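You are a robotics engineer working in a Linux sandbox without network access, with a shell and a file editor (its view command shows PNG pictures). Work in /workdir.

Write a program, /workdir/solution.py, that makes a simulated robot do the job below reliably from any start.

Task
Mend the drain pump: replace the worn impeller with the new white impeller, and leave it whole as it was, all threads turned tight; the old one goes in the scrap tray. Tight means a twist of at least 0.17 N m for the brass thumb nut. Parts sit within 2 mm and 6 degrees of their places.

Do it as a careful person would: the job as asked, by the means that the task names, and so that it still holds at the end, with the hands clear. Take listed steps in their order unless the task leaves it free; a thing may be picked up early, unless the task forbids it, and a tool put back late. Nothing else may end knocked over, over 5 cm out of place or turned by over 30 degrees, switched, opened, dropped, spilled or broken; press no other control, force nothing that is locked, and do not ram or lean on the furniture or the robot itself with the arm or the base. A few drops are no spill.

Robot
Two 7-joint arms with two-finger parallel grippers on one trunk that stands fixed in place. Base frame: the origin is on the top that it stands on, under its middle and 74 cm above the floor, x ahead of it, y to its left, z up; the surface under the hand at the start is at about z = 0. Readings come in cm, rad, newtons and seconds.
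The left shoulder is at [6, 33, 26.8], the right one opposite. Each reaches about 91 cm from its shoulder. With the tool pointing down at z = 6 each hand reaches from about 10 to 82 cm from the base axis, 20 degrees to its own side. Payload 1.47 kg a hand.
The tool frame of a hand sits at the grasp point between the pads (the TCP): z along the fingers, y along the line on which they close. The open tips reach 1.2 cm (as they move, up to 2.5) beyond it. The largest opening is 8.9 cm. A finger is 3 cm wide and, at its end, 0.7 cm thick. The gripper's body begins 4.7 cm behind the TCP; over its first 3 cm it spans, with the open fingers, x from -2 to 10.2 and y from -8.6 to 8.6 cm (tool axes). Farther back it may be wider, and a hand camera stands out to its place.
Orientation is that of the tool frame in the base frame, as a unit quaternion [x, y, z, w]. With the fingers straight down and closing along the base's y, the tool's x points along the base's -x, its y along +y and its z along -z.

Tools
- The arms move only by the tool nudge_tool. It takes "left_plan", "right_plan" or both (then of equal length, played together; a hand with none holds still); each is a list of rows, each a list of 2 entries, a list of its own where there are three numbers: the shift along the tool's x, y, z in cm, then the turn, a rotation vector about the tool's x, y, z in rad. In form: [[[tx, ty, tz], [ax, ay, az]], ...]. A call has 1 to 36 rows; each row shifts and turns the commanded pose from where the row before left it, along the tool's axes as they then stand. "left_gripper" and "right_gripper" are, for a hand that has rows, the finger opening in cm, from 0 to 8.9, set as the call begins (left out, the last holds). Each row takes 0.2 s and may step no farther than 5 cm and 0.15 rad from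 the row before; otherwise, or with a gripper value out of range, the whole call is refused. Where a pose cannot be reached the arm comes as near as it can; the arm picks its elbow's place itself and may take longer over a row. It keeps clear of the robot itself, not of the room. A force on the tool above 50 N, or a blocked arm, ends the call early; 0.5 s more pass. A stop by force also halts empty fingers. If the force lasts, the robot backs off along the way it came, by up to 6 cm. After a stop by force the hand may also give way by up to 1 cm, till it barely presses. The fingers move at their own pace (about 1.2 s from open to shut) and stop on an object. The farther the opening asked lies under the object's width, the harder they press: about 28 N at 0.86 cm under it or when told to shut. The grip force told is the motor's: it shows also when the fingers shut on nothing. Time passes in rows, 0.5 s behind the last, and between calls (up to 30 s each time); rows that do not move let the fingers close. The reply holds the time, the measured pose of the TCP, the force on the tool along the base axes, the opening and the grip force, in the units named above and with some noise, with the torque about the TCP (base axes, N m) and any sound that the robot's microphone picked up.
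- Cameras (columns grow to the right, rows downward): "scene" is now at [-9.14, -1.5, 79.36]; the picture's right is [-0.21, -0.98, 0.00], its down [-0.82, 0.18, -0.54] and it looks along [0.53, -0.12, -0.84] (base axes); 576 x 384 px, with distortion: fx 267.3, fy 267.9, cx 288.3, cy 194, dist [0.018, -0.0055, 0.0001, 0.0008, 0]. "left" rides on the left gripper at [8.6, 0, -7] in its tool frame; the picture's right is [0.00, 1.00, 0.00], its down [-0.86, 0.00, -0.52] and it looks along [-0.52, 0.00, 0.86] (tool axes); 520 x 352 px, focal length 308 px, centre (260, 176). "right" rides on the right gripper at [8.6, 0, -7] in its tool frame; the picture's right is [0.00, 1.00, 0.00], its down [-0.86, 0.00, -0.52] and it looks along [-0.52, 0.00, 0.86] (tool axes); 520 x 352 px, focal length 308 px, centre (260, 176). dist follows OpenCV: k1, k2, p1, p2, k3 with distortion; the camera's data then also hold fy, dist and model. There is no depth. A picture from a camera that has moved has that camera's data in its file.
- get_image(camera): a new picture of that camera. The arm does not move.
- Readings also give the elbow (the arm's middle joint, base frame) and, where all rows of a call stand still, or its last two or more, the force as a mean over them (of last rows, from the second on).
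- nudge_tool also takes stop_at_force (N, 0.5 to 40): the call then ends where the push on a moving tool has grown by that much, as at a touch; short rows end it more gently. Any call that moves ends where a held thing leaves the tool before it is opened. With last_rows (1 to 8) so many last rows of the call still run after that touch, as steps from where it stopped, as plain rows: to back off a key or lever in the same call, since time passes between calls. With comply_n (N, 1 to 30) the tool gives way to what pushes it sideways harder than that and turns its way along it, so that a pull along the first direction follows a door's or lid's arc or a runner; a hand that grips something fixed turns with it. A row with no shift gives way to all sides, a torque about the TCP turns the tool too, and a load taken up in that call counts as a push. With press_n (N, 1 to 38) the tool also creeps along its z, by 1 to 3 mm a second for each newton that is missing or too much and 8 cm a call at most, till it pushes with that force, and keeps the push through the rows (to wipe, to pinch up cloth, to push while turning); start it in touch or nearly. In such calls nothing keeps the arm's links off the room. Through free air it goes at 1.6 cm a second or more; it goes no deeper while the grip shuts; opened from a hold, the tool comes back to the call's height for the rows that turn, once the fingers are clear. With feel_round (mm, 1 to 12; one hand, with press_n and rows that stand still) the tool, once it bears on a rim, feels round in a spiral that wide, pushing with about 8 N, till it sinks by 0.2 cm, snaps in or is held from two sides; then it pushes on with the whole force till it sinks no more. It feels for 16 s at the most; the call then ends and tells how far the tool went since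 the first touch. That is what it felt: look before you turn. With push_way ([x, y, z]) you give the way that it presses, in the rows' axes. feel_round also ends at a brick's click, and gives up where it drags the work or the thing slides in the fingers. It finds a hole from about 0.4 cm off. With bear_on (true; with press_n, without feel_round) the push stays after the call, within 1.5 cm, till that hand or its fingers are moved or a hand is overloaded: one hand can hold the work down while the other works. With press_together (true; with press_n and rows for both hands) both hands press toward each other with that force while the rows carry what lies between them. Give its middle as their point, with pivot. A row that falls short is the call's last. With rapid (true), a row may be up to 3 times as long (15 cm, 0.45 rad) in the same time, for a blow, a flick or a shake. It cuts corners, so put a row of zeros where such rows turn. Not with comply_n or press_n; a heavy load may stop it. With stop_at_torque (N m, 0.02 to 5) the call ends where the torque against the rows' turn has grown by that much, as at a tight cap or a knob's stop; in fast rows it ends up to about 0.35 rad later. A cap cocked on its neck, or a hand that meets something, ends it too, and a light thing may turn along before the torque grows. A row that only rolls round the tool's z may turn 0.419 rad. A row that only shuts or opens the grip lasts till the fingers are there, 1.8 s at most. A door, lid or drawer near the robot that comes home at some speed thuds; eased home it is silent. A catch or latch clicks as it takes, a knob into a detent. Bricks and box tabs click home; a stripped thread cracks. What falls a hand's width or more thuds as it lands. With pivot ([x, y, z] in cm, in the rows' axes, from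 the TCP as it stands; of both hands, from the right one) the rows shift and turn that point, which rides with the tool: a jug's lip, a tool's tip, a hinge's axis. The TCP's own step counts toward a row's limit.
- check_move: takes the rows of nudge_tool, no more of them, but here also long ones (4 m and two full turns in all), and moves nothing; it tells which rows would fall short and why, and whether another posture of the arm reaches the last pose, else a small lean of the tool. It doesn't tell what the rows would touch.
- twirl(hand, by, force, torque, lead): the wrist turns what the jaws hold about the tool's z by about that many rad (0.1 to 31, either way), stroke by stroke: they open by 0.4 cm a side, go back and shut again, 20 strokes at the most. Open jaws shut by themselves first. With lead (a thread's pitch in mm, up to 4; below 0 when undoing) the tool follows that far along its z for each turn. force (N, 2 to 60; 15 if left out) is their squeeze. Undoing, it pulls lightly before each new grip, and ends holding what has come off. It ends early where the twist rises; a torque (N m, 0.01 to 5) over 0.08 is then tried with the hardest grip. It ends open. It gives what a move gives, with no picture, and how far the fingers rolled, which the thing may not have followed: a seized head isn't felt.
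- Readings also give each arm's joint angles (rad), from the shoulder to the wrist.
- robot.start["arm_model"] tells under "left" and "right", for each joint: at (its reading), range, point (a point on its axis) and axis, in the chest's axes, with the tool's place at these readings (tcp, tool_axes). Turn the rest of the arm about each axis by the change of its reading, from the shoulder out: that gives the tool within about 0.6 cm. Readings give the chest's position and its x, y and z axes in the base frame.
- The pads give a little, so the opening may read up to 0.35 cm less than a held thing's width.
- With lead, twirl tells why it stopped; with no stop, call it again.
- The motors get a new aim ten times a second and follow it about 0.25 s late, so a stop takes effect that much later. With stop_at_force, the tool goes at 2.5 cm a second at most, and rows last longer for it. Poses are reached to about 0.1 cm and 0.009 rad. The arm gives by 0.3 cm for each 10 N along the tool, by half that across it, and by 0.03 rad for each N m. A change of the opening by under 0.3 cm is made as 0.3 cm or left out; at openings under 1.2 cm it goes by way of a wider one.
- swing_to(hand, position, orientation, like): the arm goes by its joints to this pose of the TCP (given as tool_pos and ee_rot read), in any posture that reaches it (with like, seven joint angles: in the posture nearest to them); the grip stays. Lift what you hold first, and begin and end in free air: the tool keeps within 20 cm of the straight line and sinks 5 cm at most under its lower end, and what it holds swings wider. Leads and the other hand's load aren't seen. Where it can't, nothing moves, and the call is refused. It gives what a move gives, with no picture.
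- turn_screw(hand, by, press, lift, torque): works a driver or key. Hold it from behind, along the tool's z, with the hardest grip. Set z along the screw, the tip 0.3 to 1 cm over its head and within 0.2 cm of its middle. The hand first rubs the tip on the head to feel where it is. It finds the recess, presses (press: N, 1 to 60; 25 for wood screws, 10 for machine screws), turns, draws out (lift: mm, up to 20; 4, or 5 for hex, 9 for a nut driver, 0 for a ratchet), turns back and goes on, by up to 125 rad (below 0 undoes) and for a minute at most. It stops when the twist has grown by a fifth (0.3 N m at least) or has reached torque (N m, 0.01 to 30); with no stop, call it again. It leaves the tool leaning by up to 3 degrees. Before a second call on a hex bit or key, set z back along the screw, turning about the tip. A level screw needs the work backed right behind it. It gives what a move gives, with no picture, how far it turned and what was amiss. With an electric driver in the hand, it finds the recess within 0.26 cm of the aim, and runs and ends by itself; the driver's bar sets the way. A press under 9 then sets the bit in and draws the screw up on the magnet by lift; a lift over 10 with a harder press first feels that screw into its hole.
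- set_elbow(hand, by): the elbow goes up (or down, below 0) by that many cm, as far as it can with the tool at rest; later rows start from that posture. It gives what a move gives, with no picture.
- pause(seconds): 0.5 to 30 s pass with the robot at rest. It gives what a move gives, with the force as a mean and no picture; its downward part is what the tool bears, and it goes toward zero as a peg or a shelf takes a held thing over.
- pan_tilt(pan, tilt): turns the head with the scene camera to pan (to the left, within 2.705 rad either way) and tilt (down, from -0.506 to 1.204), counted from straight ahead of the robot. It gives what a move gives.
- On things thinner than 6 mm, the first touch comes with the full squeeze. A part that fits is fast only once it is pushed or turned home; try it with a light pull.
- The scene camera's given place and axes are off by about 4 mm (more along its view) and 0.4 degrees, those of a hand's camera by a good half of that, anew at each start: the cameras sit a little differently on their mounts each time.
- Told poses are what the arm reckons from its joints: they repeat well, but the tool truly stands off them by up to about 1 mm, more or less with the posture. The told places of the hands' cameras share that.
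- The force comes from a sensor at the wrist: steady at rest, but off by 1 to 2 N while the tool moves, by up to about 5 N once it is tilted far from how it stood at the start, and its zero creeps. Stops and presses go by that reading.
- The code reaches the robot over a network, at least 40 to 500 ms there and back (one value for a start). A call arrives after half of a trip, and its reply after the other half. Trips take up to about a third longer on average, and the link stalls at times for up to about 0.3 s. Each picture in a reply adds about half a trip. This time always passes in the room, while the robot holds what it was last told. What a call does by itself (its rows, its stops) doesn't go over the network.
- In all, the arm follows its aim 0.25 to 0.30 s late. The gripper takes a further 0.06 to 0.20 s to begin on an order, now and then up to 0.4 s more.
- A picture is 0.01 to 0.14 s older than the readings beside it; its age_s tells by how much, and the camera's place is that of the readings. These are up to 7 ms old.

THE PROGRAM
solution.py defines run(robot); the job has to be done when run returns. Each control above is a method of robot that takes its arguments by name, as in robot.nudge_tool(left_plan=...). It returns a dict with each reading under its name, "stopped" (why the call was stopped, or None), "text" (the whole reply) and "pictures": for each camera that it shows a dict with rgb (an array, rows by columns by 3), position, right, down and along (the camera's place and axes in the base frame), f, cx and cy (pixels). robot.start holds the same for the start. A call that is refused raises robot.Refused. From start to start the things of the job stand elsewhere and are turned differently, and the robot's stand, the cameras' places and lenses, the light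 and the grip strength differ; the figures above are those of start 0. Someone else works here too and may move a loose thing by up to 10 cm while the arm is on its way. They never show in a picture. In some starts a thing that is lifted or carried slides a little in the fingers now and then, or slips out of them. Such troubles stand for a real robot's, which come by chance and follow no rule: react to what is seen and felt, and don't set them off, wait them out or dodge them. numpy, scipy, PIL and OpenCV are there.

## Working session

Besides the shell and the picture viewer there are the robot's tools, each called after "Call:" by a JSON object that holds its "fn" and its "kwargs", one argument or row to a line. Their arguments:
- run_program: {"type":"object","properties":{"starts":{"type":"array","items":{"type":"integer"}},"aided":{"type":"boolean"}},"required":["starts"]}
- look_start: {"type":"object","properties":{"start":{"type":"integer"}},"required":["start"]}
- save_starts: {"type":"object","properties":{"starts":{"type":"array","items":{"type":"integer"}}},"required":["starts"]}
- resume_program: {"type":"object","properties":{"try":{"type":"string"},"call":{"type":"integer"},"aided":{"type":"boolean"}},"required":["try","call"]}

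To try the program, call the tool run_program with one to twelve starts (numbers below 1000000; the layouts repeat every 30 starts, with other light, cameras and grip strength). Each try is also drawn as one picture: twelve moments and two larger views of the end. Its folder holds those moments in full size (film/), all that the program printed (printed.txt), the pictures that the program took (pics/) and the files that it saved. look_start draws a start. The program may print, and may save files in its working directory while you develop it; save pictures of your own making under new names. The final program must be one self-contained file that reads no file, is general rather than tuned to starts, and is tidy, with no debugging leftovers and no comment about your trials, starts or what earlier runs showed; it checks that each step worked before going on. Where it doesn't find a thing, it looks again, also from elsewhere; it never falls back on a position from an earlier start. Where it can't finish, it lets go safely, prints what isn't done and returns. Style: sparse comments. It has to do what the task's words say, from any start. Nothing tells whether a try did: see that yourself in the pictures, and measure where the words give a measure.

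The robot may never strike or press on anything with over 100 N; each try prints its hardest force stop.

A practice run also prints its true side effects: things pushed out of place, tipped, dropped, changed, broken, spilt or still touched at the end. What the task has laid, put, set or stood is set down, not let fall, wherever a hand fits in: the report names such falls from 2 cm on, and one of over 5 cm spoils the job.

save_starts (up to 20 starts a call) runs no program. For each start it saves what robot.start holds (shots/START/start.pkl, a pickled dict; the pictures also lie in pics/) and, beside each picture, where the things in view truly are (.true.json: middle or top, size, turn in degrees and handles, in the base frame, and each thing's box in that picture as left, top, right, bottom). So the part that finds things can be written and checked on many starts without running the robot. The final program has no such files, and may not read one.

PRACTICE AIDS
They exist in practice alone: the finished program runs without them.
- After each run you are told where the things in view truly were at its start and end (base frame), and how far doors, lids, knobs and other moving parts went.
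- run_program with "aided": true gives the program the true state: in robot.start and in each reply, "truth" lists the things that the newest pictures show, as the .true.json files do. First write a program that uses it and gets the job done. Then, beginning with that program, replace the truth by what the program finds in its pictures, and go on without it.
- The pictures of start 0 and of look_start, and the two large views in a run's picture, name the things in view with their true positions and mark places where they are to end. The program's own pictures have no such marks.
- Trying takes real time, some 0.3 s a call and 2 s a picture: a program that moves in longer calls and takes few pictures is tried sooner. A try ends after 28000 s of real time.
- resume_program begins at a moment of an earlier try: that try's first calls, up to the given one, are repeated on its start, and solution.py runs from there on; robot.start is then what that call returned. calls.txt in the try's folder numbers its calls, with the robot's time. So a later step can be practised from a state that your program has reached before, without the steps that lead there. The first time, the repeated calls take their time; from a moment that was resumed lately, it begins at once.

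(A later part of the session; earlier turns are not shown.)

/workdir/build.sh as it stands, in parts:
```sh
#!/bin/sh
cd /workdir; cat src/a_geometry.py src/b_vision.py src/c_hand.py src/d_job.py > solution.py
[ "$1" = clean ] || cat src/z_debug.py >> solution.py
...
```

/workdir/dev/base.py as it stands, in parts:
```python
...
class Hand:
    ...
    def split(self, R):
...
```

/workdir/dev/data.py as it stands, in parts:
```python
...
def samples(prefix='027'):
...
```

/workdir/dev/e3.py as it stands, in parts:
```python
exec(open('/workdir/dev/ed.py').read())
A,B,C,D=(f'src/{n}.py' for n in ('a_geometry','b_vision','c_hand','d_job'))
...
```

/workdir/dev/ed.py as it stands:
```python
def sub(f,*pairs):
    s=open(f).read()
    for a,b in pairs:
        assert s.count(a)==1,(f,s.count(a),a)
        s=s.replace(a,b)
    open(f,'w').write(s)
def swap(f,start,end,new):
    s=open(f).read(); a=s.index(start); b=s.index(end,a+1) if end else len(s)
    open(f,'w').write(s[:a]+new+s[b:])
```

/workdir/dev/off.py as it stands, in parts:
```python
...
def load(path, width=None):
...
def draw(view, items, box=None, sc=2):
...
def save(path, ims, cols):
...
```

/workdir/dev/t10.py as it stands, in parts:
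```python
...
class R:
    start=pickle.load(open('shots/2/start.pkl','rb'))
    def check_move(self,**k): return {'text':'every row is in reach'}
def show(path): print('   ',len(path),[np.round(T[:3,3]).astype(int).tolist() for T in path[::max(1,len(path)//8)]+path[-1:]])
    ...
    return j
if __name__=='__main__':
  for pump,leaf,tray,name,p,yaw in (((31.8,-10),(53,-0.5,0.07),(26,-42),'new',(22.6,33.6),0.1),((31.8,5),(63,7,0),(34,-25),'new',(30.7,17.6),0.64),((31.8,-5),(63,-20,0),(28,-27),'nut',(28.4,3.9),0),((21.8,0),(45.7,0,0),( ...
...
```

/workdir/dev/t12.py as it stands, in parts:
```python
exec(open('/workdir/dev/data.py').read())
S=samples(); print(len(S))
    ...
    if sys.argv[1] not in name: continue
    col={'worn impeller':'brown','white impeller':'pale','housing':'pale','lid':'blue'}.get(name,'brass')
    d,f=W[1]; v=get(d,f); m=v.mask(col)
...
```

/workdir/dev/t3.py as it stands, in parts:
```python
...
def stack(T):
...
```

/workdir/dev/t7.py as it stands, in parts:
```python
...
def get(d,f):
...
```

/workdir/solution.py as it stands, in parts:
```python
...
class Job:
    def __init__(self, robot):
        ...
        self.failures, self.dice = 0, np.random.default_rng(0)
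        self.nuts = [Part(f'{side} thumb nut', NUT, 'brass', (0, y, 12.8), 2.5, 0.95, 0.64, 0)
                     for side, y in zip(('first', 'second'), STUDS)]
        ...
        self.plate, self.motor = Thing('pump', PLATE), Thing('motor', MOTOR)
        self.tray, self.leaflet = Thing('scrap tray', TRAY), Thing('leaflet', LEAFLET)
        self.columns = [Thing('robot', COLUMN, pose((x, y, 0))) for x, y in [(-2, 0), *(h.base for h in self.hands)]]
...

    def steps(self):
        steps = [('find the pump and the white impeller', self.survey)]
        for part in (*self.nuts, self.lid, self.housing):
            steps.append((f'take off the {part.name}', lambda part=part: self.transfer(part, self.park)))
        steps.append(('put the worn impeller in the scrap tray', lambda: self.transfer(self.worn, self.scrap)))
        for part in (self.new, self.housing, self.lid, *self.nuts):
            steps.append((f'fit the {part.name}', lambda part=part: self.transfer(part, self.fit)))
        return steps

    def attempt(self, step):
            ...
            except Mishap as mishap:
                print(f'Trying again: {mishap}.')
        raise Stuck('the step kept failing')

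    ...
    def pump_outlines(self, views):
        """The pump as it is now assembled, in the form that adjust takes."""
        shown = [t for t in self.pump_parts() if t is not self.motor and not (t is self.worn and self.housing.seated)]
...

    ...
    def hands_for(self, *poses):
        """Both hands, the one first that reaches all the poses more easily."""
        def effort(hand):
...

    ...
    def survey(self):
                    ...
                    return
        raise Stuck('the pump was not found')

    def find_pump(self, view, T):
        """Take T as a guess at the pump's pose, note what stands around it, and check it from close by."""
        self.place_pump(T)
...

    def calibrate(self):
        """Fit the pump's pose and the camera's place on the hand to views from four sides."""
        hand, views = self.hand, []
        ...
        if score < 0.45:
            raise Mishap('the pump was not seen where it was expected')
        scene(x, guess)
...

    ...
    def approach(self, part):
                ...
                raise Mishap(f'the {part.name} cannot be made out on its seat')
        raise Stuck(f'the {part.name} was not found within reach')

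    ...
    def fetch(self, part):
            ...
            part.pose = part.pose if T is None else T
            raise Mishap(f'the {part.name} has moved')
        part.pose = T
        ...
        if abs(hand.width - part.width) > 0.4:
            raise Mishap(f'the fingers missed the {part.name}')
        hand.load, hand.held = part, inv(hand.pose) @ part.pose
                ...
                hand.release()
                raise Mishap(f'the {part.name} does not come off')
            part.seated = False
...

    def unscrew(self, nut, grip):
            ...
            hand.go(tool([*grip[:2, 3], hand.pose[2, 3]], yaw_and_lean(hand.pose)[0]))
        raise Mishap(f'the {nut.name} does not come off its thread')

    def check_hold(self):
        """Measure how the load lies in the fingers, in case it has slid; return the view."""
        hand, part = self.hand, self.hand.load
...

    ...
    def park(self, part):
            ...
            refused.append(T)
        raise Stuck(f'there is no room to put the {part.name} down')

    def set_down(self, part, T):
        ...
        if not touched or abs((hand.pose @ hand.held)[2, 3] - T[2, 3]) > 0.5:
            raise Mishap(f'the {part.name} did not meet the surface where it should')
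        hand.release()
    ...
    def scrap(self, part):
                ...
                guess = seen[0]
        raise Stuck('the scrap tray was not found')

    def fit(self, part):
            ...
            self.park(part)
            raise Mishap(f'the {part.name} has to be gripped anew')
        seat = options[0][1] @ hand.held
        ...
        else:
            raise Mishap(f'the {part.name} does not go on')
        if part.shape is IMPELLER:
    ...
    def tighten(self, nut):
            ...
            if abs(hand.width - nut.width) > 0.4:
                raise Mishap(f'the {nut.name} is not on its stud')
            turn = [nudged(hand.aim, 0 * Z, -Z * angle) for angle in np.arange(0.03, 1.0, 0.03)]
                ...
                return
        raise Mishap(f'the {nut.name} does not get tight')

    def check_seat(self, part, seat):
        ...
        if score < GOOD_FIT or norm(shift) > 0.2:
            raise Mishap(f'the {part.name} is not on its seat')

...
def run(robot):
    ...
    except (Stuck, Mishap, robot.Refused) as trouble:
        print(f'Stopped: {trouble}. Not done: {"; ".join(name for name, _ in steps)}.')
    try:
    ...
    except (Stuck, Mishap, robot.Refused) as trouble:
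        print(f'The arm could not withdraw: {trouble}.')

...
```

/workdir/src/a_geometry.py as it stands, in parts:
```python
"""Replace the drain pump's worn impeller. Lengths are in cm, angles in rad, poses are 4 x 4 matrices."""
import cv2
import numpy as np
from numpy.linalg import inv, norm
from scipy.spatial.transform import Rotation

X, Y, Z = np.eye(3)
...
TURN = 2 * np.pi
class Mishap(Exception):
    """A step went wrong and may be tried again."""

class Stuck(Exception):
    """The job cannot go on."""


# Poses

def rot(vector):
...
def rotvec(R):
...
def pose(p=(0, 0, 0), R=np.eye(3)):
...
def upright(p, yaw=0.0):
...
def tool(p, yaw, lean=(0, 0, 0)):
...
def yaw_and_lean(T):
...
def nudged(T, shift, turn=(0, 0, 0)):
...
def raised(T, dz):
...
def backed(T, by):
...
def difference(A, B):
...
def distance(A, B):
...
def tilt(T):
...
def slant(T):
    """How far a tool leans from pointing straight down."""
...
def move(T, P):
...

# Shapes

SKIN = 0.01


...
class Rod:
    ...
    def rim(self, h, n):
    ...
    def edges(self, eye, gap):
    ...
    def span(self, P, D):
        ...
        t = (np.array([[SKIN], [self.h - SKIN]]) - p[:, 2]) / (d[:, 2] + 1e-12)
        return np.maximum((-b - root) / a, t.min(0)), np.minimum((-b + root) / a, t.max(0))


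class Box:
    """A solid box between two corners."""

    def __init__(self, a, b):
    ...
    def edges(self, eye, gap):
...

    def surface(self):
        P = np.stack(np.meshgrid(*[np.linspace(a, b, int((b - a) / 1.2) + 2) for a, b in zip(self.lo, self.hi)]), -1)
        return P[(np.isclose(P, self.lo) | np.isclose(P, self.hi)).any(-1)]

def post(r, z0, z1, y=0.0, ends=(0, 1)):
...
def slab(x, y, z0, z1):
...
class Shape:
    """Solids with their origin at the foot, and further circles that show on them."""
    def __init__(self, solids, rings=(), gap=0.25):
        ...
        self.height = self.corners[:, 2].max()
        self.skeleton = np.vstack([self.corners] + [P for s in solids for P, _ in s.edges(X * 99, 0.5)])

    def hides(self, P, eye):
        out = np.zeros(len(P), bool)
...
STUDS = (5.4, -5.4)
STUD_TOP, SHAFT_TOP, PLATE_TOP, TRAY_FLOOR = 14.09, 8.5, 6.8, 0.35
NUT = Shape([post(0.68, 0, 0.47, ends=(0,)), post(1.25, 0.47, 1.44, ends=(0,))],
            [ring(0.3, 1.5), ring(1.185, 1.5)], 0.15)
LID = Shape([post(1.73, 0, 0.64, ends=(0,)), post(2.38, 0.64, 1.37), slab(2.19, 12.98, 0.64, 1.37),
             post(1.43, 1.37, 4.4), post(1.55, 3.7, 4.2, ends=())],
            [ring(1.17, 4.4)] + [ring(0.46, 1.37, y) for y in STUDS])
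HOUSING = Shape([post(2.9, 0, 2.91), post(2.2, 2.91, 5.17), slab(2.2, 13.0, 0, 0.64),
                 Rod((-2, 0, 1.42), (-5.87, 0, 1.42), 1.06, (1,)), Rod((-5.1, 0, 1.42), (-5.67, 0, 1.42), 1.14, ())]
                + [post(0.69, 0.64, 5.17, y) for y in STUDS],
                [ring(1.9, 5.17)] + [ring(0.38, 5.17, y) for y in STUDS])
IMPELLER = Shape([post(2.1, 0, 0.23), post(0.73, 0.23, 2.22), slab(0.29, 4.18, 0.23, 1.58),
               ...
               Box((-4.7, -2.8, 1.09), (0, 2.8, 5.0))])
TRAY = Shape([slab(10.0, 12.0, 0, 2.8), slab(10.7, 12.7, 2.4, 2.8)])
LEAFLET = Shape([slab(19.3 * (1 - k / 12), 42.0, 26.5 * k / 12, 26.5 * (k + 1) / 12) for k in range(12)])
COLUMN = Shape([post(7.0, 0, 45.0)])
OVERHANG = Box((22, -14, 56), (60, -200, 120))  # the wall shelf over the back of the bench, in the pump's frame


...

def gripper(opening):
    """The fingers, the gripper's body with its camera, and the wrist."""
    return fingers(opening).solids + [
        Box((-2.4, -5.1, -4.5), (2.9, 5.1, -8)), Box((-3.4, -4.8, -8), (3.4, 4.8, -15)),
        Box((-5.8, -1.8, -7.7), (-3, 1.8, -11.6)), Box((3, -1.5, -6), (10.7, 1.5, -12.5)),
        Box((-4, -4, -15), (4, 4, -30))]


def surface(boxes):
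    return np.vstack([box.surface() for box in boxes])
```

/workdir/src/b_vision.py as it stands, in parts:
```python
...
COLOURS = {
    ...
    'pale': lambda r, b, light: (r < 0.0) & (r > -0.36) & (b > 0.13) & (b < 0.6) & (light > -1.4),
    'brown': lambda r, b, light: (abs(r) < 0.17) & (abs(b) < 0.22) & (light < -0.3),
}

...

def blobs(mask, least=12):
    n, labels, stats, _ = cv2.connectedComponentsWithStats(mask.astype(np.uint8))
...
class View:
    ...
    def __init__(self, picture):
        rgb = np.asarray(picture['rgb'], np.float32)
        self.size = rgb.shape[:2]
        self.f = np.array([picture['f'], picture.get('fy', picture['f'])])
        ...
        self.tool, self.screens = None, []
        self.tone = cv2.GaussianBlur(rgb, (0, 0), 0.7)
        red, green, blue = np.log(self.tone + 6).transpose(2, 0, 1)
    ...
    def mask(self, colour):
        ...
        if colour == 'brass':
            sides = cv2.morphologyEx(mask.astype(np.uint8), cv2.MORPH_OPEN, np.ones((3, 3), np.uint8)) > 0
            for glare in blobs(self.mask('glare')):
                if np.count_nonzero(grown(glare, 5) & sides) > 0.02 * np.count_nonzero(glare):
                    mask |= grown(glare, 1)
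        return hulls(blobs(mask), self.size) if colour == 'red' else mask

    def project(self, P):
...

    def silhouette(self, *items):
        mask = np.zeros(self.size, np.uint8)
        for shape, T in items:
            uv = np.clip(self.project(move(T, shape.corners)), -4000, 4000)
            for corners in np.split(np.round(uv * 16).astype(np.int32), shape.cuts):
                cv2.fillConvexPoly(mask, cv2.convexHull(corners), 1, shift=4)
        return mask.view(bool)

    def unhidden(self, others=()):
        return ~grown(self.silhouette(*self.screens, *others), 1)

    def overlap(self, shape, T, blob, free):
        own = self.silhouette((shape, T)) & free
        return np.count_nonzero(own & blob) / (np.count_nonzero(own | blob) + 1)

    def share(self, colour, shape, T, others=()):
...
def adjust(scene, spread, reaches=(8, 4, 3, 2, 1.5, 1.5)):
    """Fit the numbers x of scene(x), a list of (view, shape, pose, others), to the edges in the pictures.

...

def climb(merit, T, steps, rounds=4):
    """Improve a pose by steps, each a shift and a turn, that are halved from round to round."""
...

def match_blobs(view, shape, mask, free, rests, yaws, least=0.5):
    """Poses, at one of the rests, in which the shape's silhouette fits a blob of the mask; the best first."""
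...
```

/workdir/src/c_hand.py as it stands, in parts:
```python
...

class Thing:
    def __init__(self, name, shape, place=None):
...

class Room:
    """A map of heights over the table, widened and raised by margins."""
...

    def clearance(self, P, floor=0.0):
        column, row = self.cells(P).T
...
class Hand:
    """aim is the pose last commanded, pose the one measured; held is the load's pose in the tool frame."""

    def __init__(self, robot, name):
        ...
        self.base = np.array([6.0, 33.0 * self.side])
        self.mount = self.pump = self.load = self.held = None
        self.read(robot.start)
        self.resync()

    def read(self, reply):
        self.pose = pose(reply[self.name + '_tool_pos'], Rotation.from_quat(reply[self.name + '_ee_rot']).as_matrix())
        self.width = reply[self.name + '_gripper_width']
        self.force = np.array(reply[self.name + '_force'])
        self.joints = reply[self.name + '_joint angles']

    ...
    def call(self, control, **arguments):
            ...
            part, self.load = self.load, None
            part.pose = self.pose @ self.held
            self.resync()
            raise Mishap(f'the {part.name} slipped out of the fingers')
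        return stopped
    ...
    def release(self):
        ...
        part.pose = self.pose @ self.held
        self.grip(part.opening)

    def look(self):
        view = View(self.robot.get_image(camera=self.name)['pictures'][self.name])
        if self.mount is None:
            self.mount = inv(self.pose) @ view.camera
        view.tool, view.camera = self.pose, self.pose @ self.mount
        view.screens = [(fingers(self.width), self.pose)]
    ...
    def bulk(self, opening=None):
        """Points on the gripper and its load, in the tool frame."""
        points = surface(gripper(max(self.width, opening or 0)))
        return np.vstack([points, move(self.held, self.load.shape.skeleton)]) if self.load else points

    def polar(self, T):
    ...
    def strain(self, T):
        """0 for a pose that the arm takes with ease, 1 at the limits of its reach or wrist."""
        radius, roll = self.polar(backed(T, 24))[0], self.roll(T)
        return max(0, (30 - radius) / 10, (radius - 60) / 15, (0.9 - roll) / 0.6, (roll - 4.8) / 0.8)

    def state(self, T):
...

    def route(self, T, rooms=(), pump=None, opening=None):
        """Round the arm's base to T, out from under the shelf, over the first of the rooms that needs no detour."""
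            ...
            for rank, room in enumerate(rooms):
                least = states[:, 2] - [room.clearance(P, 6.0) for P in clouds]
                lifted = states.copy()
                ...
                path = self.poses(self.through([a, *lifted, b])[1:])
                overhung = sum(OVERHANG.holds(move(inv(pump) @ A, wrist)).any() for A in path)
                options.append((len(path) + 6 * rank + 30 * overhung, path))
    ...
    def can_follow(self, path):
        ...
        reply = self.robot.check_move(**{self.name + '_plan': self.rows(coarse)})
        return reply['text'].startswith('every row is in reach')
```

View /workdir/v/a.png

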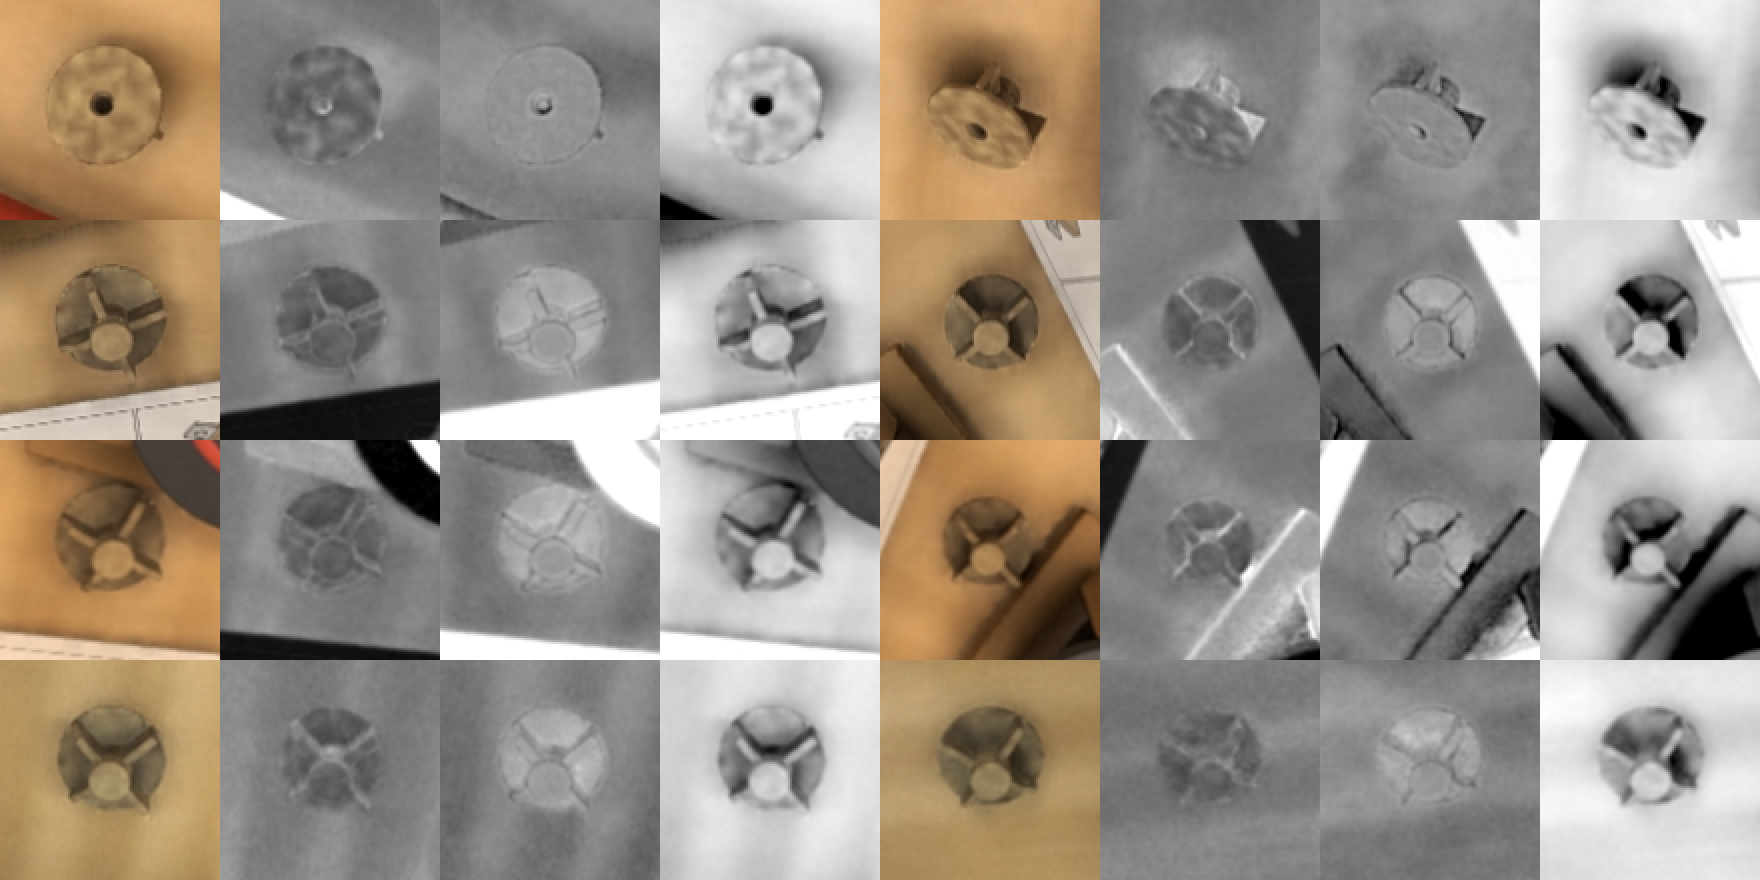

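```bash
cd /workdir; cat > dev/t13.py <<'E'
exec(open('/workdir/dev/data.py').read())
from scipy.ndimage import binary_fill_holes
S=samples(); ims=[]
def rough(v):
    r,b,l=v.chroma
    woody=(abs(r)<0.2)&(b>-0.25)&(b<0.3)
    detail=cv2.GaussianBlur(abs(l-cv2.GaussianBlur(l,(0,0),1.5)),(0,0),1.5)
    k=np.median(detail[v.mask('wood')]) if v.mask('wood').any() else 0.005
    m=binary_fill_holes((detail>max(2.5*k,0.008))&woody)
    m=cv2.morphologyEx(m.astype(np.uint8),cv2.MORPH_OPEN,np.ones((7,7),np.uint8))
    print(round(k,4),end=' ')
    return cv2.erode(m,np.ones((3,3),np.uint8))>0
for run,name,W,tr in S:
    if 'worn' not in name: continue
    for d,f in W[:2] if tr else W[1:2]:
        v=get(d,f); m=rough(v)&v.unhidden()
        im=cv2.resize(np.ascontiguousarray(v.rgb),None,fx=.6,fy=.6)
        ims+= [im, cv2.resize(np.repeat((m*255).astype(np.uint8)[...,None],3,2),None,fx=.6,fy=.6,interpolation=cv2.INTER_AREA)]
save('v/a.png',ims,6)
print()
for run,name,W,tr in S:
    if name not in('white impeller',): continue
    for d,f in W[:2]:
        v=get(d,f); T=d['things']['pump']; q=lambda m:np.percentile(v.chroma[:,m],[5,50,95],axis=1).T.round(2).tolist() if m.sum()>50 else None
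        pl=v.silhouette((Shape([post(4,6.7,6.8)]),T))&v.unhidden()&v.mask('pale')
        o=[run,'plate',q(pl) and q(pl)[2]]
        if tr: o+=['white',q(v.silhouette((Shape([post(1.5,-.3,.3)]),pose(tr['centre'])))&v.mask('pale'))]
        H=d['things']['housing']
        if H is not None and tilt(H)<0.1: o+=['hous',q(v.silhouette((HOUSING,H))&v.unhidden())]
        print(*o)
E
python dev/t13.py
```

```text
0.0025 0.0032 0.0033 0.0027 0.0029 0.0023 0.0032 0.0027 0.0036 0.0025 0.0033 0.0038 
027_start14 plate [-0.89, -0.81, -0.65]
027_start14 plate [-0.65, -0.49, -0.4]
027_start16 plate [-1.13, -0.82, 0.37]
027_start16 plate [-1.14, -0.58, 0.27]
027_start17 plate [-0.82, -0.73, -0.66]
027_start17 plate [-0.54, -0.44, -0.41]
027_start19 plate [-1.12, -1.01, -0.87] white [[-0.22, -0.2, -0.16], [0.3, 0.35, 0.37], [-0.1, 0.16, 0.46]] hous None
027_start19 plate [-0.61, -0.49, -0.32] white [[-0.21, -0.19, -0.14], [0.27, 0.33, 0.35], [-0.54, 0.22, 0.47]] hous [[-0.22, -0.13, 0.01], [0.01, 0.3, 0.38], [-0.97, -0.47, -0.03]]
027_start20 plate [-1.09, -1.0, -0.85] white [[-0.21, -0.2, -0.09], [0.22, 0.34, 0.35], [-0.28, 0.44, 0.45]] hous [[-0.24, -0.15, 0.01], [-0.03, 0.33, 0.4], [-0.65, -0.2, 0.06]]
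027_start20 plate [-1.16, -1.05, -0.82] white [[-0.2, -0.2, -0.1], [0.22, 0.32, 0.33], [-0.33, 0.41, 0.43]] hous [[-0.22, 0.0, 0.03], [-0.04, -0.0, 0.38], [-0.47, -0.25, -0.15]]
027_start21 plate [-1.07, -0.75, 0.36] white [[-0.21, -0.19, -0.17], [0.31, 0.34, 0.35], [-0.13, 0.2, 0.42]] hous None
027_start21 plate [-0.86, -0.43, 0.34] white [[-0.21, -0.19, -0.13], [0.24, 0.31, 0.33], [-0.54, 0.11, 0.35]] hous [[-0.23, -0.16, 0.01], [-0.01, 0.33, 0.39], [-1.25, -0.28, 0.13]]
027_start23 plate [-1.11, -0.81, 0.5] hous [[-0.23, -0.16, 0.02], [-0.03, 0.34, 0.4], [-0.78, -0.33, 0.01]]
027_start23 plate [-1.06, -0.73, 0.42] hous [[-0.22, 0.02, 0.06], [-0.05, -0.02, 0.39], [-0.76, -0.47, -0.29]]
027_start26 plate [-1.18, -1.09, -0.99] white [[-0.21, -0.2, -0.15], [0.29, 0.34, 0.35], [-0.09, 0.11, 0.45]]
027_start26 plate [-0.57, -0.49, -0.44] white [[-0.21, -0.19, -0.16], [0.27, 0.33, 0.35], [-0.54, 0.14, 0.46]]
```

View /workdir/v/a.png

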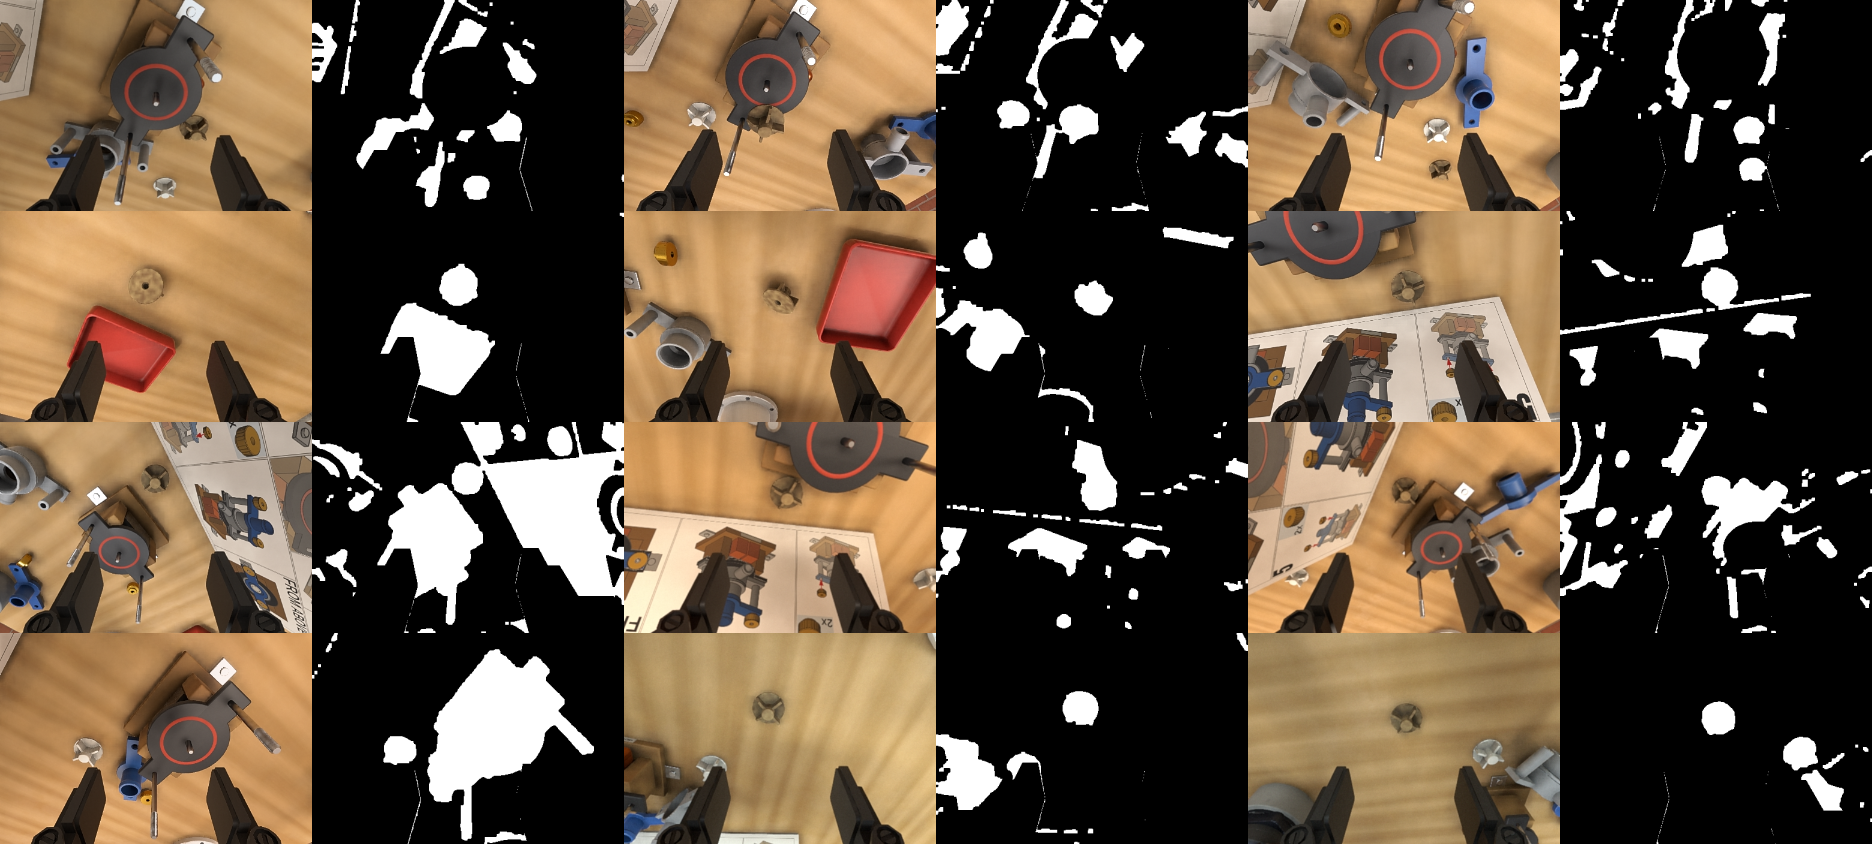

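```bash
cd /workdir; cat > /tmp/e1.py <<'E'
exec(open('dev/ed.py').read())
A='src/a_geometry.py'
sub(A,
('''import cv2
import numpy as np
from numpy.linalg import inv, norm
from scipy.spatial.transform import Rotation
''','''from collections import Counter
from functools import lru_cache

import cv2
import numpy as np
from numpy.linalg import inv, norm
from scipy.ndimage import binary_fill_holes
from scipy.spatial import cKDTree
from scipy.spatial.transform import Rotation
'''),
('''class Stuck(Exception):
    """The job cannot go on."""


''',''),
('''# Shapes

SKIN = 0.01
''','''def sphere(n):
    """n directions, spread evenly."""
    z, angle = np.linspace(-1, 1, n), np.arange(n) * np.pi * (3 - np.sqrt(5))
    return np.c_[np.sqrt(1 - z * z) * np.cos(angle), np.sqrt(1 - z * z) * np.sin(angle), z]


# Shapes

SKIN = 0.01
'''),
('''        return np.maximum((-b - root) / a, t.min(0)), np.minimum((-b + root) / a, t.max(0))
''','''        return np.maximum((-b - root) / a, t.min(0)), np.minimum((-b + root) / a, t.max(0))

    def surface(self, gap):
        heights = np.linspace(0, self.h, int(self.h / gap) + 2)
        return np.vstack([self.rim(h, int(TURN * self.r / gap) + 6)[0] for h in heights])
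'''),
('''    def surface(self):
        P = np.stack(np.meshgrid(*[np.linspace(a, b, int((b - a) / 1.2) + 2) for a, b in zip(self.lo, self.hi)]), -1)
''','''    def surface(self, gap):
        P = np.stack(np.meshgrid(*[np.linspace(a, b, int((b - a) / gap) + 2) for a, b in zip(self.lo, self.hi)]), -1)
'''),
('''        self.skeleton = np.vstack([self.corners] + [P for s in solids for P, _ in s.edges(X * 99, 0.5)])

''','''
    def surface(self, gap):
        return np.vstack([solid.surface(gap) for solid in self.solids])

    def holds(self, P):
        return any(solid.holds(P).any() for solid in self.solids)

'''),
('''TRAY = Shape([slab(10.0, 12.0, 0, 2.8), slab(10.7, 12.7, 2.4, 2.8)])
''','''TRAY = Shape([slab(10.0, 12.0, 0, TRAY_FLOOR)] + [Box((s * x, s * y, 0), (s * 5.2, s * 6.2, 2.8))
                                                  for s in (-1, 1) for x, y in ((4.7, -6.2), (-5.2, 5.7))])
'''),
('''OVERHANG = Box((22, -14, 56), (60, -200, 120))  # the wall shelf over the back of the bench, in the pump's frame
''','''
# In the pump's frame: the wall behind the bench, its shelf, and the space that a part fallen on the pump may take.
WALL = Shape([Box((44, -200, 0), (99, 200, 120))])
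SHELF = Box((22, -14, 56), (60, -200, 120))
HEAP = Shape([post(7.0, 0, 19.0)])
'''))
swap(A,'def gripper(opening):',None,'''def gripper(opening):
    """The fingers, the gripper's body with its camera, and the wrist."""
    return Shape(fingers(opening).solids + [
        Box((-2.4, -5.1, -4.5), (2.9, 5.1, -8)), Box((-3.4, -4.8, -8), (3.4, 4.8, -15)),
        Box((-5.8, -1.8, -7.7), (-3, 1.8, -11.6)), Box((3, -1.5, -6), (10.7, 1.5, -12.5)),
        Box((-4, -4, -15), (4, 4, -30))])


@lru_cache(None)
def gripper_points(opening):
    return gripper(opening).surface(1.2)

''')

B='src/b_vision.py'
sub(B,
("""    'brown': lambda r, b, light: (abs(r) < 0.17) & (abs(b) < 0.22) & (light < -0.3),
""","""    'white': lambda r, b, light: (r < 0.0) & (r > -0.36) & (b > 0.13) & (b < 0.6) & (light > -0.33),
    'brown': lambda r, b, light: (abs(r) < 0.2) & (b > -0.25) & (b < 0.25),
"""),
('''def blobs(mask, least=12):''','''def shrunk(mask, pixels):
    return ~grown(~mask, pixels)


def blur(image, sigma):
    return cv2.GaussianBlur(image.astype(np.float32), (0, 0), sigma)


def blobs(mask, least=12):'''),
("self.tone = cv2.GaussianBlur(rgb, (0, 0), 0.7)","self.tone = blur(rgb, 0.7)"),
("        rgb = np.asarray(picture['rgb'], np.float32)\n","        rgb = np.asarray(picture['rgb'])\n"),
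('''            sides = cv2.morphologyEx(mask.astype(np.uint8), cv2.MORPH_OPEN, np.ones((3, 3), np.uint8)) > 0
''','''            sides = grown(shrunk(mask, 1), 1)
'''),
('''        return hulls(blobs(mask), self.size) if colour == 'red' else mask
''','''        elif colour == 'brown':  # it differs from the wood only by its fine detail
            detail = blur(abs(self.chroma[2] - blur(self.chroma[2], 1.5)), 1.5)
            rough = binary_fill_holes(mask & (detail > max(0.008, 3 * np.percentile(detail, 25))))
            mask &= grown(shrunk(rough, 3), 2)
        elif colour == 'white':
            mask = shrunk(grown(mask, 3), 3) & self.mask('pale')
        elif colour == 'red':
            mask = hulls(blobs(mask), self.size)
        return mask
'''),
('''    def silhouette(self, *items):
        mask = np.zeros(self.size, np.uint8)
        for shape, T in items:
            uv = np.clip(self.project(move(T, shape.corners)), -4000, 4000)
            for corners in np.split(np.round(uv * 16).astype(np.int32), shape.cuts):
                cv2.fillConvexPoly(mask, cv2.convexHull(corners), 1, shift=4)
        return mask.view(bool)

    def unhidden(self, others=()):
        return ~grown(self.silhouette(*self.screens, *others), 1)

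    def overlap(self, shape, T, blob, free):
        own = self.silhouette((shape, T)) & free
        return np.count_nonzero(own & blob) / (np.count_nonzero(own | blob) + 1)
''','''    def sample(self, mask, P):
        """The mask's values where the points show."""
        uv = self.project(P)
        column, row = np.moveaxis(np.where(self.inside(uv)[..., None], uv, 0).round().astype(int), -1, 0)
        return mask[row, column] & self.inside(uv) & ((P - self.camera[:3, 3]) @ self.camera[:3, 2] > 1)

    def silhouette(self, *items):
        mask = np.zeros(self.size, np.uint8)
        for shape, T in items:
            uv = np.clip(self.project(move(T, shape.corners)), -4000, 4000)
            for corners in np.split(np.round(uv * 16).astype(np.int32), shape.cuts):
                cv2.fillConvexPoly(mask, cv2.convexHull(corners), 1, shift=4)
        return mask.view(bool)

    def unhidden(self, others=(), margin=1):
        return ~grown(self.silhouette(*self.screens, *others), margin)
'''),
('''def climb(merit, T, steps, rounds=4):''','''def overlap(shape, T, evidence):
    """How well the shape's silhouettes match the blobs of evidence, a list of (view, blob, pixels that count)."""
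    both, either = 0, 1
    for view, blob, free in evidence:
        own = view.silhouette((shape, T)) & free
        both, either = both + np.count_nonzero(own & blob), either + np.count_nonzero(own | blob)
    return both / either


def climb(merit, T, steps, rounds=4):'''))
swap(B,'def match_blobs(',None,'''def match_blobs(view, shape, mask, free, height=0.0, least=0.5):
    """Upright poses at that height in which the shape's silhouette fits a blob of the mask; the best first."""
    found, level = [], height + shape.height / 2
    radius = norm(shape.corners[:, :2], axis=1).max()
    steps = [(X * radius / 8, 0 * Z), (Y * radius / 8, 0 * Z), (0 * Z, Z * 0.12)]
    for blob in blobs(mask & free):
        target, evidence, tries = view.ground(middle(blob), level), [(view, blob, free)], []
        for yaw in np.arange(-4, 4) * np.pi / 8:
            T = upright([*target[:2], height], yaw)
            own = view.silhouette((shape, T)) & free
            if least / 1.3 < np.count_nonzero(blob) / (np.count_nonzero(own) + 1) < 2:
                tries.append(nudged(T, target - view.ground(middle(own), level)))
        tries.sort(key=lambda A: -overlap(shape, A, evidence))
        found += [climb(lambda A: overlap(shape, A, evidence), T, steps) for T in tries[:2]]
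    return sorted((f for f in found if f[0] > least), key=lambda f: -f[0])


def match_freely(part, seed, evidence):
    """Poses near the seed, turned any way, in which the part's silhouettes fit the evidence."""
    attitudes = [rot(Z * heading) @ rot(Y * tip) @ rot(Z * spin)
                 for tip in np.linspace(0, np.pi, 7)
                 for heading in np.linspace(0, TURN, max(1, round(12 * np.sin(tip))), endpoint=False)
                 for spin in np.arange(0, max(part.period - 0.1, 0.1), np.pi / 6)]
    steps = [(axis * part.radius / 6, 0 * Z) for axis in (X, Y, Z)] + [(0 * Z, axis * 0.2) for axis in (X, Y, Z)]
    foot = pose(-part.centre)

    def merit(C):
        return overlap(part.shape, C @ foot, evidence)

    for count in (2, 7):
        starts = sorted((pose(seed, R) for R in attitudes), key=merit)[-count:]
        fits = sorted((climb(merit, C, steps, 3) for C in starts), key=lambda fit: -fit[0])
        best = fits[0][1]
        seed = best[:3, 3]
    fits += [climb(merit, best @ pose(R=rot(axis * np.pi)), steps, 3) for axis in (X, Y)]
    return [C @ foot for _, C in fits]

''')

C='src/c_hand.py'
swap(C,'class Thing:','class Room:','''PLAY = 1.2  # the fingers open this much wider than what they are to grip


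class Thing:
    """colours are those that may show on it. pose is None while it is lost; last is where it was before."""

    def __init__(self, name, shape, colours, place=None):
        self.name, self.shape, self.colours = name, shape, colours.split()
        self.pose, self.last, self.seated = place, None, False

    def lose(self, last):
        self.pose, self.last, self.seated = None, last[:3, 3], False


class Part(Thing):
    """A part of the pump: seat is its place in the pump's frame; it looks the same again after a turn by period.

    bands are where it can be gripped, each as middle, width and number of closing directions round its axis.
    The usual grip is on the first, from above, with the fingertips depth past it."""
    PAD_SPOTS = [(0, 1.2, 0), (0, 0.55, 0.2)] + [(s * x, depth, cost) for s in (-1, 1)
                                                 for x, depth, cost in ((0.7, 0.5, 0.5), (1.15, 0.35, 1.0))]
    LEANS = np.array([(x, y, 0) for x in np.arange(-2, 3) * 0.33 for y in np.arange(-21, 22) * 0.05])
    DIRECTIONS = cKDTree(sphere(4000))

    def __init__(self, name, shape, colours, seat, period, bands, depth):
        super().__init__(name, shape, colours)
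        self.colour, self.seat, self.period, self.bands = self.colours[0], pose(seat), period, bands
        self.band, self.width, _ = bands[0]
        self.reach, self.opening = self.band[2] - depth + fingertip(self.width), self.width + PLAY
        self.points = shape.surface(0.6)
        self.centre = self.points.mean(0)
        self.radius = norm(self.points - self.centre, axis=1).max()
        self.rests = self.settle()

    def settle(self):
        """For each of the directions, the tilt at which the part comes to rest if let go with that one down."""
        D = self.DIRECTIONS.data
        heights, near = ((self.shape.corners - self.centre) @ D.T).max(0), self.DIRECTIONS.query(D, 19)[1]
        downhill = near[np.arange(len(D)), heights[near].argmin(1)]
        for _ in range(7):
            downhill = downhill[downhill]
        return np.arccos(-D[downhill, 2])[near].max(1)

    def grips(self, T):
        """The usual grips, each as tool pose, width and cost."""
        turns = 8 if self.shape is NUT else 4
        return [(T @ tool(Z * self.reach, TURN * k / turns), self.width, 0) for k in range(turns)]

    def pinches(self, T):
        """Grips for a part that has fallen over or stands in a tight place; dearer the less they can right it."""
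        out = []
        for point, width, turns in self.bands:
            shut, opened = gripper(width + 0.3), gripper(width + PLAY)
            level = np.cross(T[:3, 2], Z)
            first = level / norm(level) if turns > 4 and norm(level) > 0.1 else T[:3, 1]
            for y in (rot(T[:3, 2] * TURN * k / turns) @ first for k in range(turns)):
                x = np.cross(Z, y)
                if abs(y[2]) > 0.55:
                    continue
                frame = pose(move(T, point), np.c_[x / norm(x), y, np.cross(x / norm(x), y)])
                for lean in np.arange(-7, 8) * 0.15:
                    for aside, depth, cost in self.PAD_SPOTS:
                        grip = frame @ pose(R=rot(Y * lean)) @ pose((aside, 0, depth - fingertip(width)))
                        held = inv(grip) @ T
                        if (move(grip, shut.corners)[:, 2].min() > 0.12
                                and not any(body.holds(move(held, self.points)) for body in (shut, opened))):
                            out.append((grip, width, cost + self.stance(held, width)[0]))
        return out

    def stance(self, held, width):
        """How to put the held part down so that it ends nearest to upright: cost, the tool's lean and its height."""
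        axis = np.cross(Z, held[:3, 2])
        leans = np.vstack([axis / (norm(axis) + 1e-9) * slant(held), self.LEANS])
        down = Rotation.from_rotvec(leans).inv().apply(Z)
        own = down @ held[:3, :3]
        tips, body = (move(pose(), s.corners) @ down.T for s in (fingers(width), gripper(width + PLAY)))
        foot = (move(held, self.shape.corners) @ down.T).max(0)
        height = np.maximum(foot, tips.max(0))
        fall = height - down @ move(held, self.centre) - self.centre[2]
        cost = (4 * self.rests[self.DIRECTIONS.query(own)[1]] + 2 * np.arccos(np.clip(-own[:, 2], -1, 1))
                + 2 * (height - foot) + 0.7 * np.maximum(fall, 0) + 0.5 * norm(leans, axis=1) ** 2
                + 50 * (body[len(tips):].max(0) > height - 0.8))
        best = cost.argmin()
        return cost[best], leans[best], height[best]


''')
sub(C,
('''    def clearance(self, P, floor=0.0):''','''    def ground(self):
        """The map's cells as points."""
        row, column = np.indices(self.SIZE)
        return np.dstack([self.CORNER[0] + column * self.CELL, self.CORNER[1] + row * self.CELL, self.top])

    def clearance(self, P, floor=0.0):'''),
('''        self.mount = self.pump = self.load = self.held = None
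        self.read(robot.start)
        self.resync()
''','''        self.pump = self.load = self.held = None
        self.sure = False
        self.read(robot.start)
        self.resync()
        self.mount = inv(self.pose) @ View(robot.start['pictures'][name]).camera
'''),
('''"""aim is the pose last commanded, pose the one measured; held is the load's pose in the tool frame."""''',
'''"""aim is the pose last commanded, pose the one measured; pump is the pump's pose as this arm reckons it.

    held is the load's pose in the tool frame; sure tells whether the last look bore it out."""'''),
('''        self.force = np.array(reply[self.name + '_force'])
''',''),
('''            part.pose = self.pose @ self.held
            self.resync()
''','''            part.lose(self.pose)
            self.resync()
'''),
('''        self.grip(part.opening)
''','''        self.grip(self.width + PLAY)
'''),
('''        if self.mount is None:
            self.mount = inv(self.pose) @ view.camera
''',''),
('''        points = surface(gripper(max(self.width, opening or 0)))
        return np.vstack([points, move(self.held, self.load.shape.skeleton)]) if self.load else points
''','''        points = gripper_points(round(max(self.width, opening or 0), 1))
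        return np.vstack([points, move(self.held, self.load.points)]) if self.load else points
'''),
('''        radius, roll = self.polar(backed(T, 24))[0], self.roll(T)
        return max(0, (30 - radius) / 10, (radius - 60) / 15, (0.9 - roll) / 0.6, (roll - 4.8) / 0.8)
''','''        wrist, roll = backed(T, 24), self.roll(T)
        radius, to_other_arm = self.polar(wrist)[0], norm(wrist[:2, 3] - self.base * [1, -1])
        return max(0, (30 - radius) / 10, (radius - 60) / 15, (29 - to_other_arm) / 6,
                   (0.9 - roll) / 0.6, (roll - 4.8) / 0.8)
'''),
("def route(self, T, rooms=(), pump=None, opening=None):","def route(self, T, rooms=(), pump=None, opening=None, floor=6.0):"),
("room.clearance(P, 6.0)","room.clearance(P, floor)"),
("OVERHANG.holds","SHELF.holds"))
E
python /tmp/e1.py
cat > src/d_job.py <<'E'

# The job

LEVEL = np.array([0.5, 0.5, 0.02, 0.002, 0.002, 0.15])
MOUNTED = np.array([0.15, 0.15, 0.2, 0.03, 0.03, 0.1])
THREADED = np.array([0.02, 0.02, 0.3, 0.002, 0.002, 0.001])
ANYHOW = np.array([0.3, 0.3, 0.3, 0.1, 0.1, 0.1])
GOOD_FIT = 0.38


class Workshop:
    """What is where, how the arms get about, and how things are found."""

    def __init__(self, robot):
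        self.robot = robot
        self.hands = [Hand(robot, 'left'), Hand(robot, 'right')]
        self.hand = self.table = self.bench = None
        self.repeats, self.dice = 0, np.random.default_rng(0)
        self.nuts = [Part(f'{side} thumb nut', NUT, 'brass brown white', (0, y, 12.8), 0,
                          [(Z * 0.95, 2.5, 12), (Z * 0.75, 2.5, 12)], 0.64)
                     for side, y in zip(('first', 'second'), STUDS)]
        self.lid = Part('lid', LID, 'blue', Z * 11.4, np.pi, [(Z * 3.95, 3.05, 12), (Z * 1.0, 4.76, 4)], 2.1)
        self.housing = Part('housing', HOUSING, 'pale white brown', Z * PLATE_TOP, TURN,
                            [(Z * 4.3, 4.4, 12), (np.array([-4.6, 0, 1.42]), 2.2, 2)], 0.65)
        self.worn, self.new = (Part(name, IMPELLER, colours, Z * PLATE_TOP, np.pi / 2,
                                    [(Z * 0.9, 4.2, 4), (Z * 0.12, 4.2, 12)], 0.65)
                               for name, colours in (('worn impeller', 'brown'), ('white impeller', 'white pale brown')))
        self.parts = [*self.nuts, self.lid, self.housing, self.worn, self.new]
        for part in self.parts:
            part.seated = part is not self.new
        self.plate, self.motor = Thing('pump', PLATE, 'pale'), Thing('motor', MOTOR, 'brown brass white pale')
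        self.tray, self.leaflet = Thing('scrap tray', TRAY, 'red'), Thing('leaflet', LEAFLET, ' '.join(COLOURS))
        self.columns = [Thing('robot', COLUMN, '', pose((x, y, 0))) for x, y in [(-2, 0), *(h.base for h in self.hands)]]
        self.things = [*self.parts, self.plate, self.motor, self.tray, self.leaflet]

    # What is where

    def standing(self, *leaving):
        held = [hand.load for hand in self.hands]
        return [t for t in self.things if t.pose is not None and t not in (*leaving, *held)]

    def items(self, *leaving):
        return [(t.shape, t.pose) for t in self.standing(*leaving)]

    def missing(self):
        return any(part.pose is None for part in self.parts)

    def room(self, margin, *leaving):
        items = self.items(*leaving) + [(t.shape, t.pose) for t in self.columns]
        if self.plate.pose is not None:
            items += [(shape, self.plate.pose) for shape in [WALL] + [HEAP] * self.missing()]
        return Room(items, margin, margin / 2)

    def pump_parts(self):
        return [self.plate, self.motor, *(part for part in self.parts if part.seated)]

    def place_pump(self, T):
        self.plate.pose = self.motor.pose = T
        for part in self.parts:
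            if part.seated:
                part.pose = T @ part.seat

    def pump_outlines(self, views):
        """The pump as it is now assembled, in the form that adjust takes."""
        shown = [t for t in self.pump_parts() if t is not self.motor and not (t.shape is IMPELLER and self.housing.seated)]
        return [(view, t.shape, t.pose, [(o.shape, o.pose) for o in shown if o is not t])
                for view in views for t in shown]

    # Moving about

    def route(self, T, opening=None, hand=None):
        pump = pose(X * 20) if self.plate.pose is None else self.plate.pose
        rooms = [self.room(margin) for margin in (3.0, 1.5, 0.25)]
        return (hand or self.hand).route(T, rooms, pump, opening, 10.0 if self.missing() else 6.0)

    def travel(self, T, opening=None, hand=None):
        (hand or self.hand).glide(self.route(T, opening, hand), opening)

    def stand_aside(self, hand):
        aside = tool((22, 64 * hand.side, 38), 2.2 * hand.side)
        if distance(hand.pose, aside) > 3:
            self.travel(aside, hand=hand)

    def use(self, hand):
        if hand is not self.hand:
            if self.hand:
                self.stand_aside(self.hand)
            self.hand = hand
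        if hand.pump is None:
            self.calibrate()
        self.place_pump(hand.pump)

    def hands_for(self, *poses):
        """Both hands, the one first that reaches all the poses more easily."""
        def effort(hand):
            radii = np.array([hand.polar(T)[0] for T in poses])
            to_other_arm = min(norm(T[:2, 3] - hand.base * [1, -1]) for T in poses)
            return (max(0, 25 - radii.min(), radii.max() - 66, 29 - to_other_arm) * 10
                    + (hand is not self.hand) * 20 + abs(radii[0] - 45))
        return sorted(self.hands, key=effort)

    def ranked(self, grips, leaving, hand):
        """Of the grips (tool pose, width, cost), those that leave the arm room; the cheapest first."""
        rooms = [self.room(margin, *leaving) for margin in (0.25, 1.25, 3.0)]
        on_bench, wrist = Room(self.items() + [(WALL, self.plate.pose)], 2.0, 0), sphere(150) * 12 - Z * 31
        out = []
        for T, width, cost in grips:
            strain = hand.strain(T)
            if strain > 1 or slant(T) > 0.4 and on_bench.clearance(move(T, wrist)) < 0:
                continue
            points = gripper_points(width + PLAY)
            P = move(T, np.vstack([points, points - Z * 3, points - Z * 6]))
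            if rooms[0].clearance(P) > -0.05:
                cost += 2 * (rooms[1].clearance(P) < -0.05) + (rooms[2].clearance(P) < -0.05)
                cost += 3 * strain ** 2 + 2 * slant(T) ** 2 + 0.15 * abs(hand.roll(T) - hand.roll(hand.aim))
                out.append((T, width, cost + self.repeats * self.dice.random()))
        return sorted(out, key=lambda grip: grip[2])

    # Looking

    def overview(self, pan=0.0, tilt_down=1.0):
        for hand in self.hands:
            self.stand_aside(hand)
        self.robot.pan_tilt(pan=pan, tilt=tilt_down)
        return View(self.robot.get_image(camera='scene')['pictures']['scene'])

    def circle(self, point, height):
        """Views of the point from four sides, from about that height over it."""
        hand, room, views = self.hand, self.room(2.0), []
        rolls = np.array([0.6, 2.1, 3.6, 5.1])
        for roll in rolls if hand.roll(hand.aim) < np.pi else rolls[::-1]:
            options = []
            for shift in np.mgrid[-21:22:3, -21:22:3].reshape(2, -1).T:
                p = point + [*shift, height]
                T = tool(p, hand.polar(pose(p))[1] + hand.side * roll)
                T = raised(T, max(0, -room.clearance(move(T, hand.bulk(7.0)))))
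                seen = move(inv(T @ hand.mount), point)
                off_axis = max(0, np.arccos(seen[2] / norm(seen)) - 0.4)
                options.append((norm(shift) + 0.7 * T[2, 3] + 30 * hand.strain(T) ** 2 + 40 * off_axis, T))
            self.travel(min(options, key=lambda option: option[0])[1], 7.0)
            views.append(hand.look())
        return views

    def survey(self):
        for pan, tilt_down in ((0.0, 1.0), (0.35, 0.9), (-0.35, 0.9), (0.0, 1.2)):
            view = self.table = self.overview(pan, tilt_down)
            self.bench = hulls(blobs(view.mask('wood'))[:1], view.size)
            for _, T in match_blobs(view, LID, view.mask('blue'), self.bench, self.lid.seat[2, 3], 0.35):
                if norm(T[:2, 3]) < 70 and self.find_pump(view, T @ inv(self.lid.seat)):
                    return
        raise Mishap('the pump was not found')

    def find_pump(self, view, T):
        """Take T as a guess at the pump's pose, note what stands around it, and check it from close by."""
        self.place_pump(T)
        free = shrunk(self.bench, 2) & view.unhidden([(t.shape, t.pose) for t in self.pump_parts()])
        boards = match_blobs(view, LEAFLET, ~view.mask('wood'), free, least=0.7)
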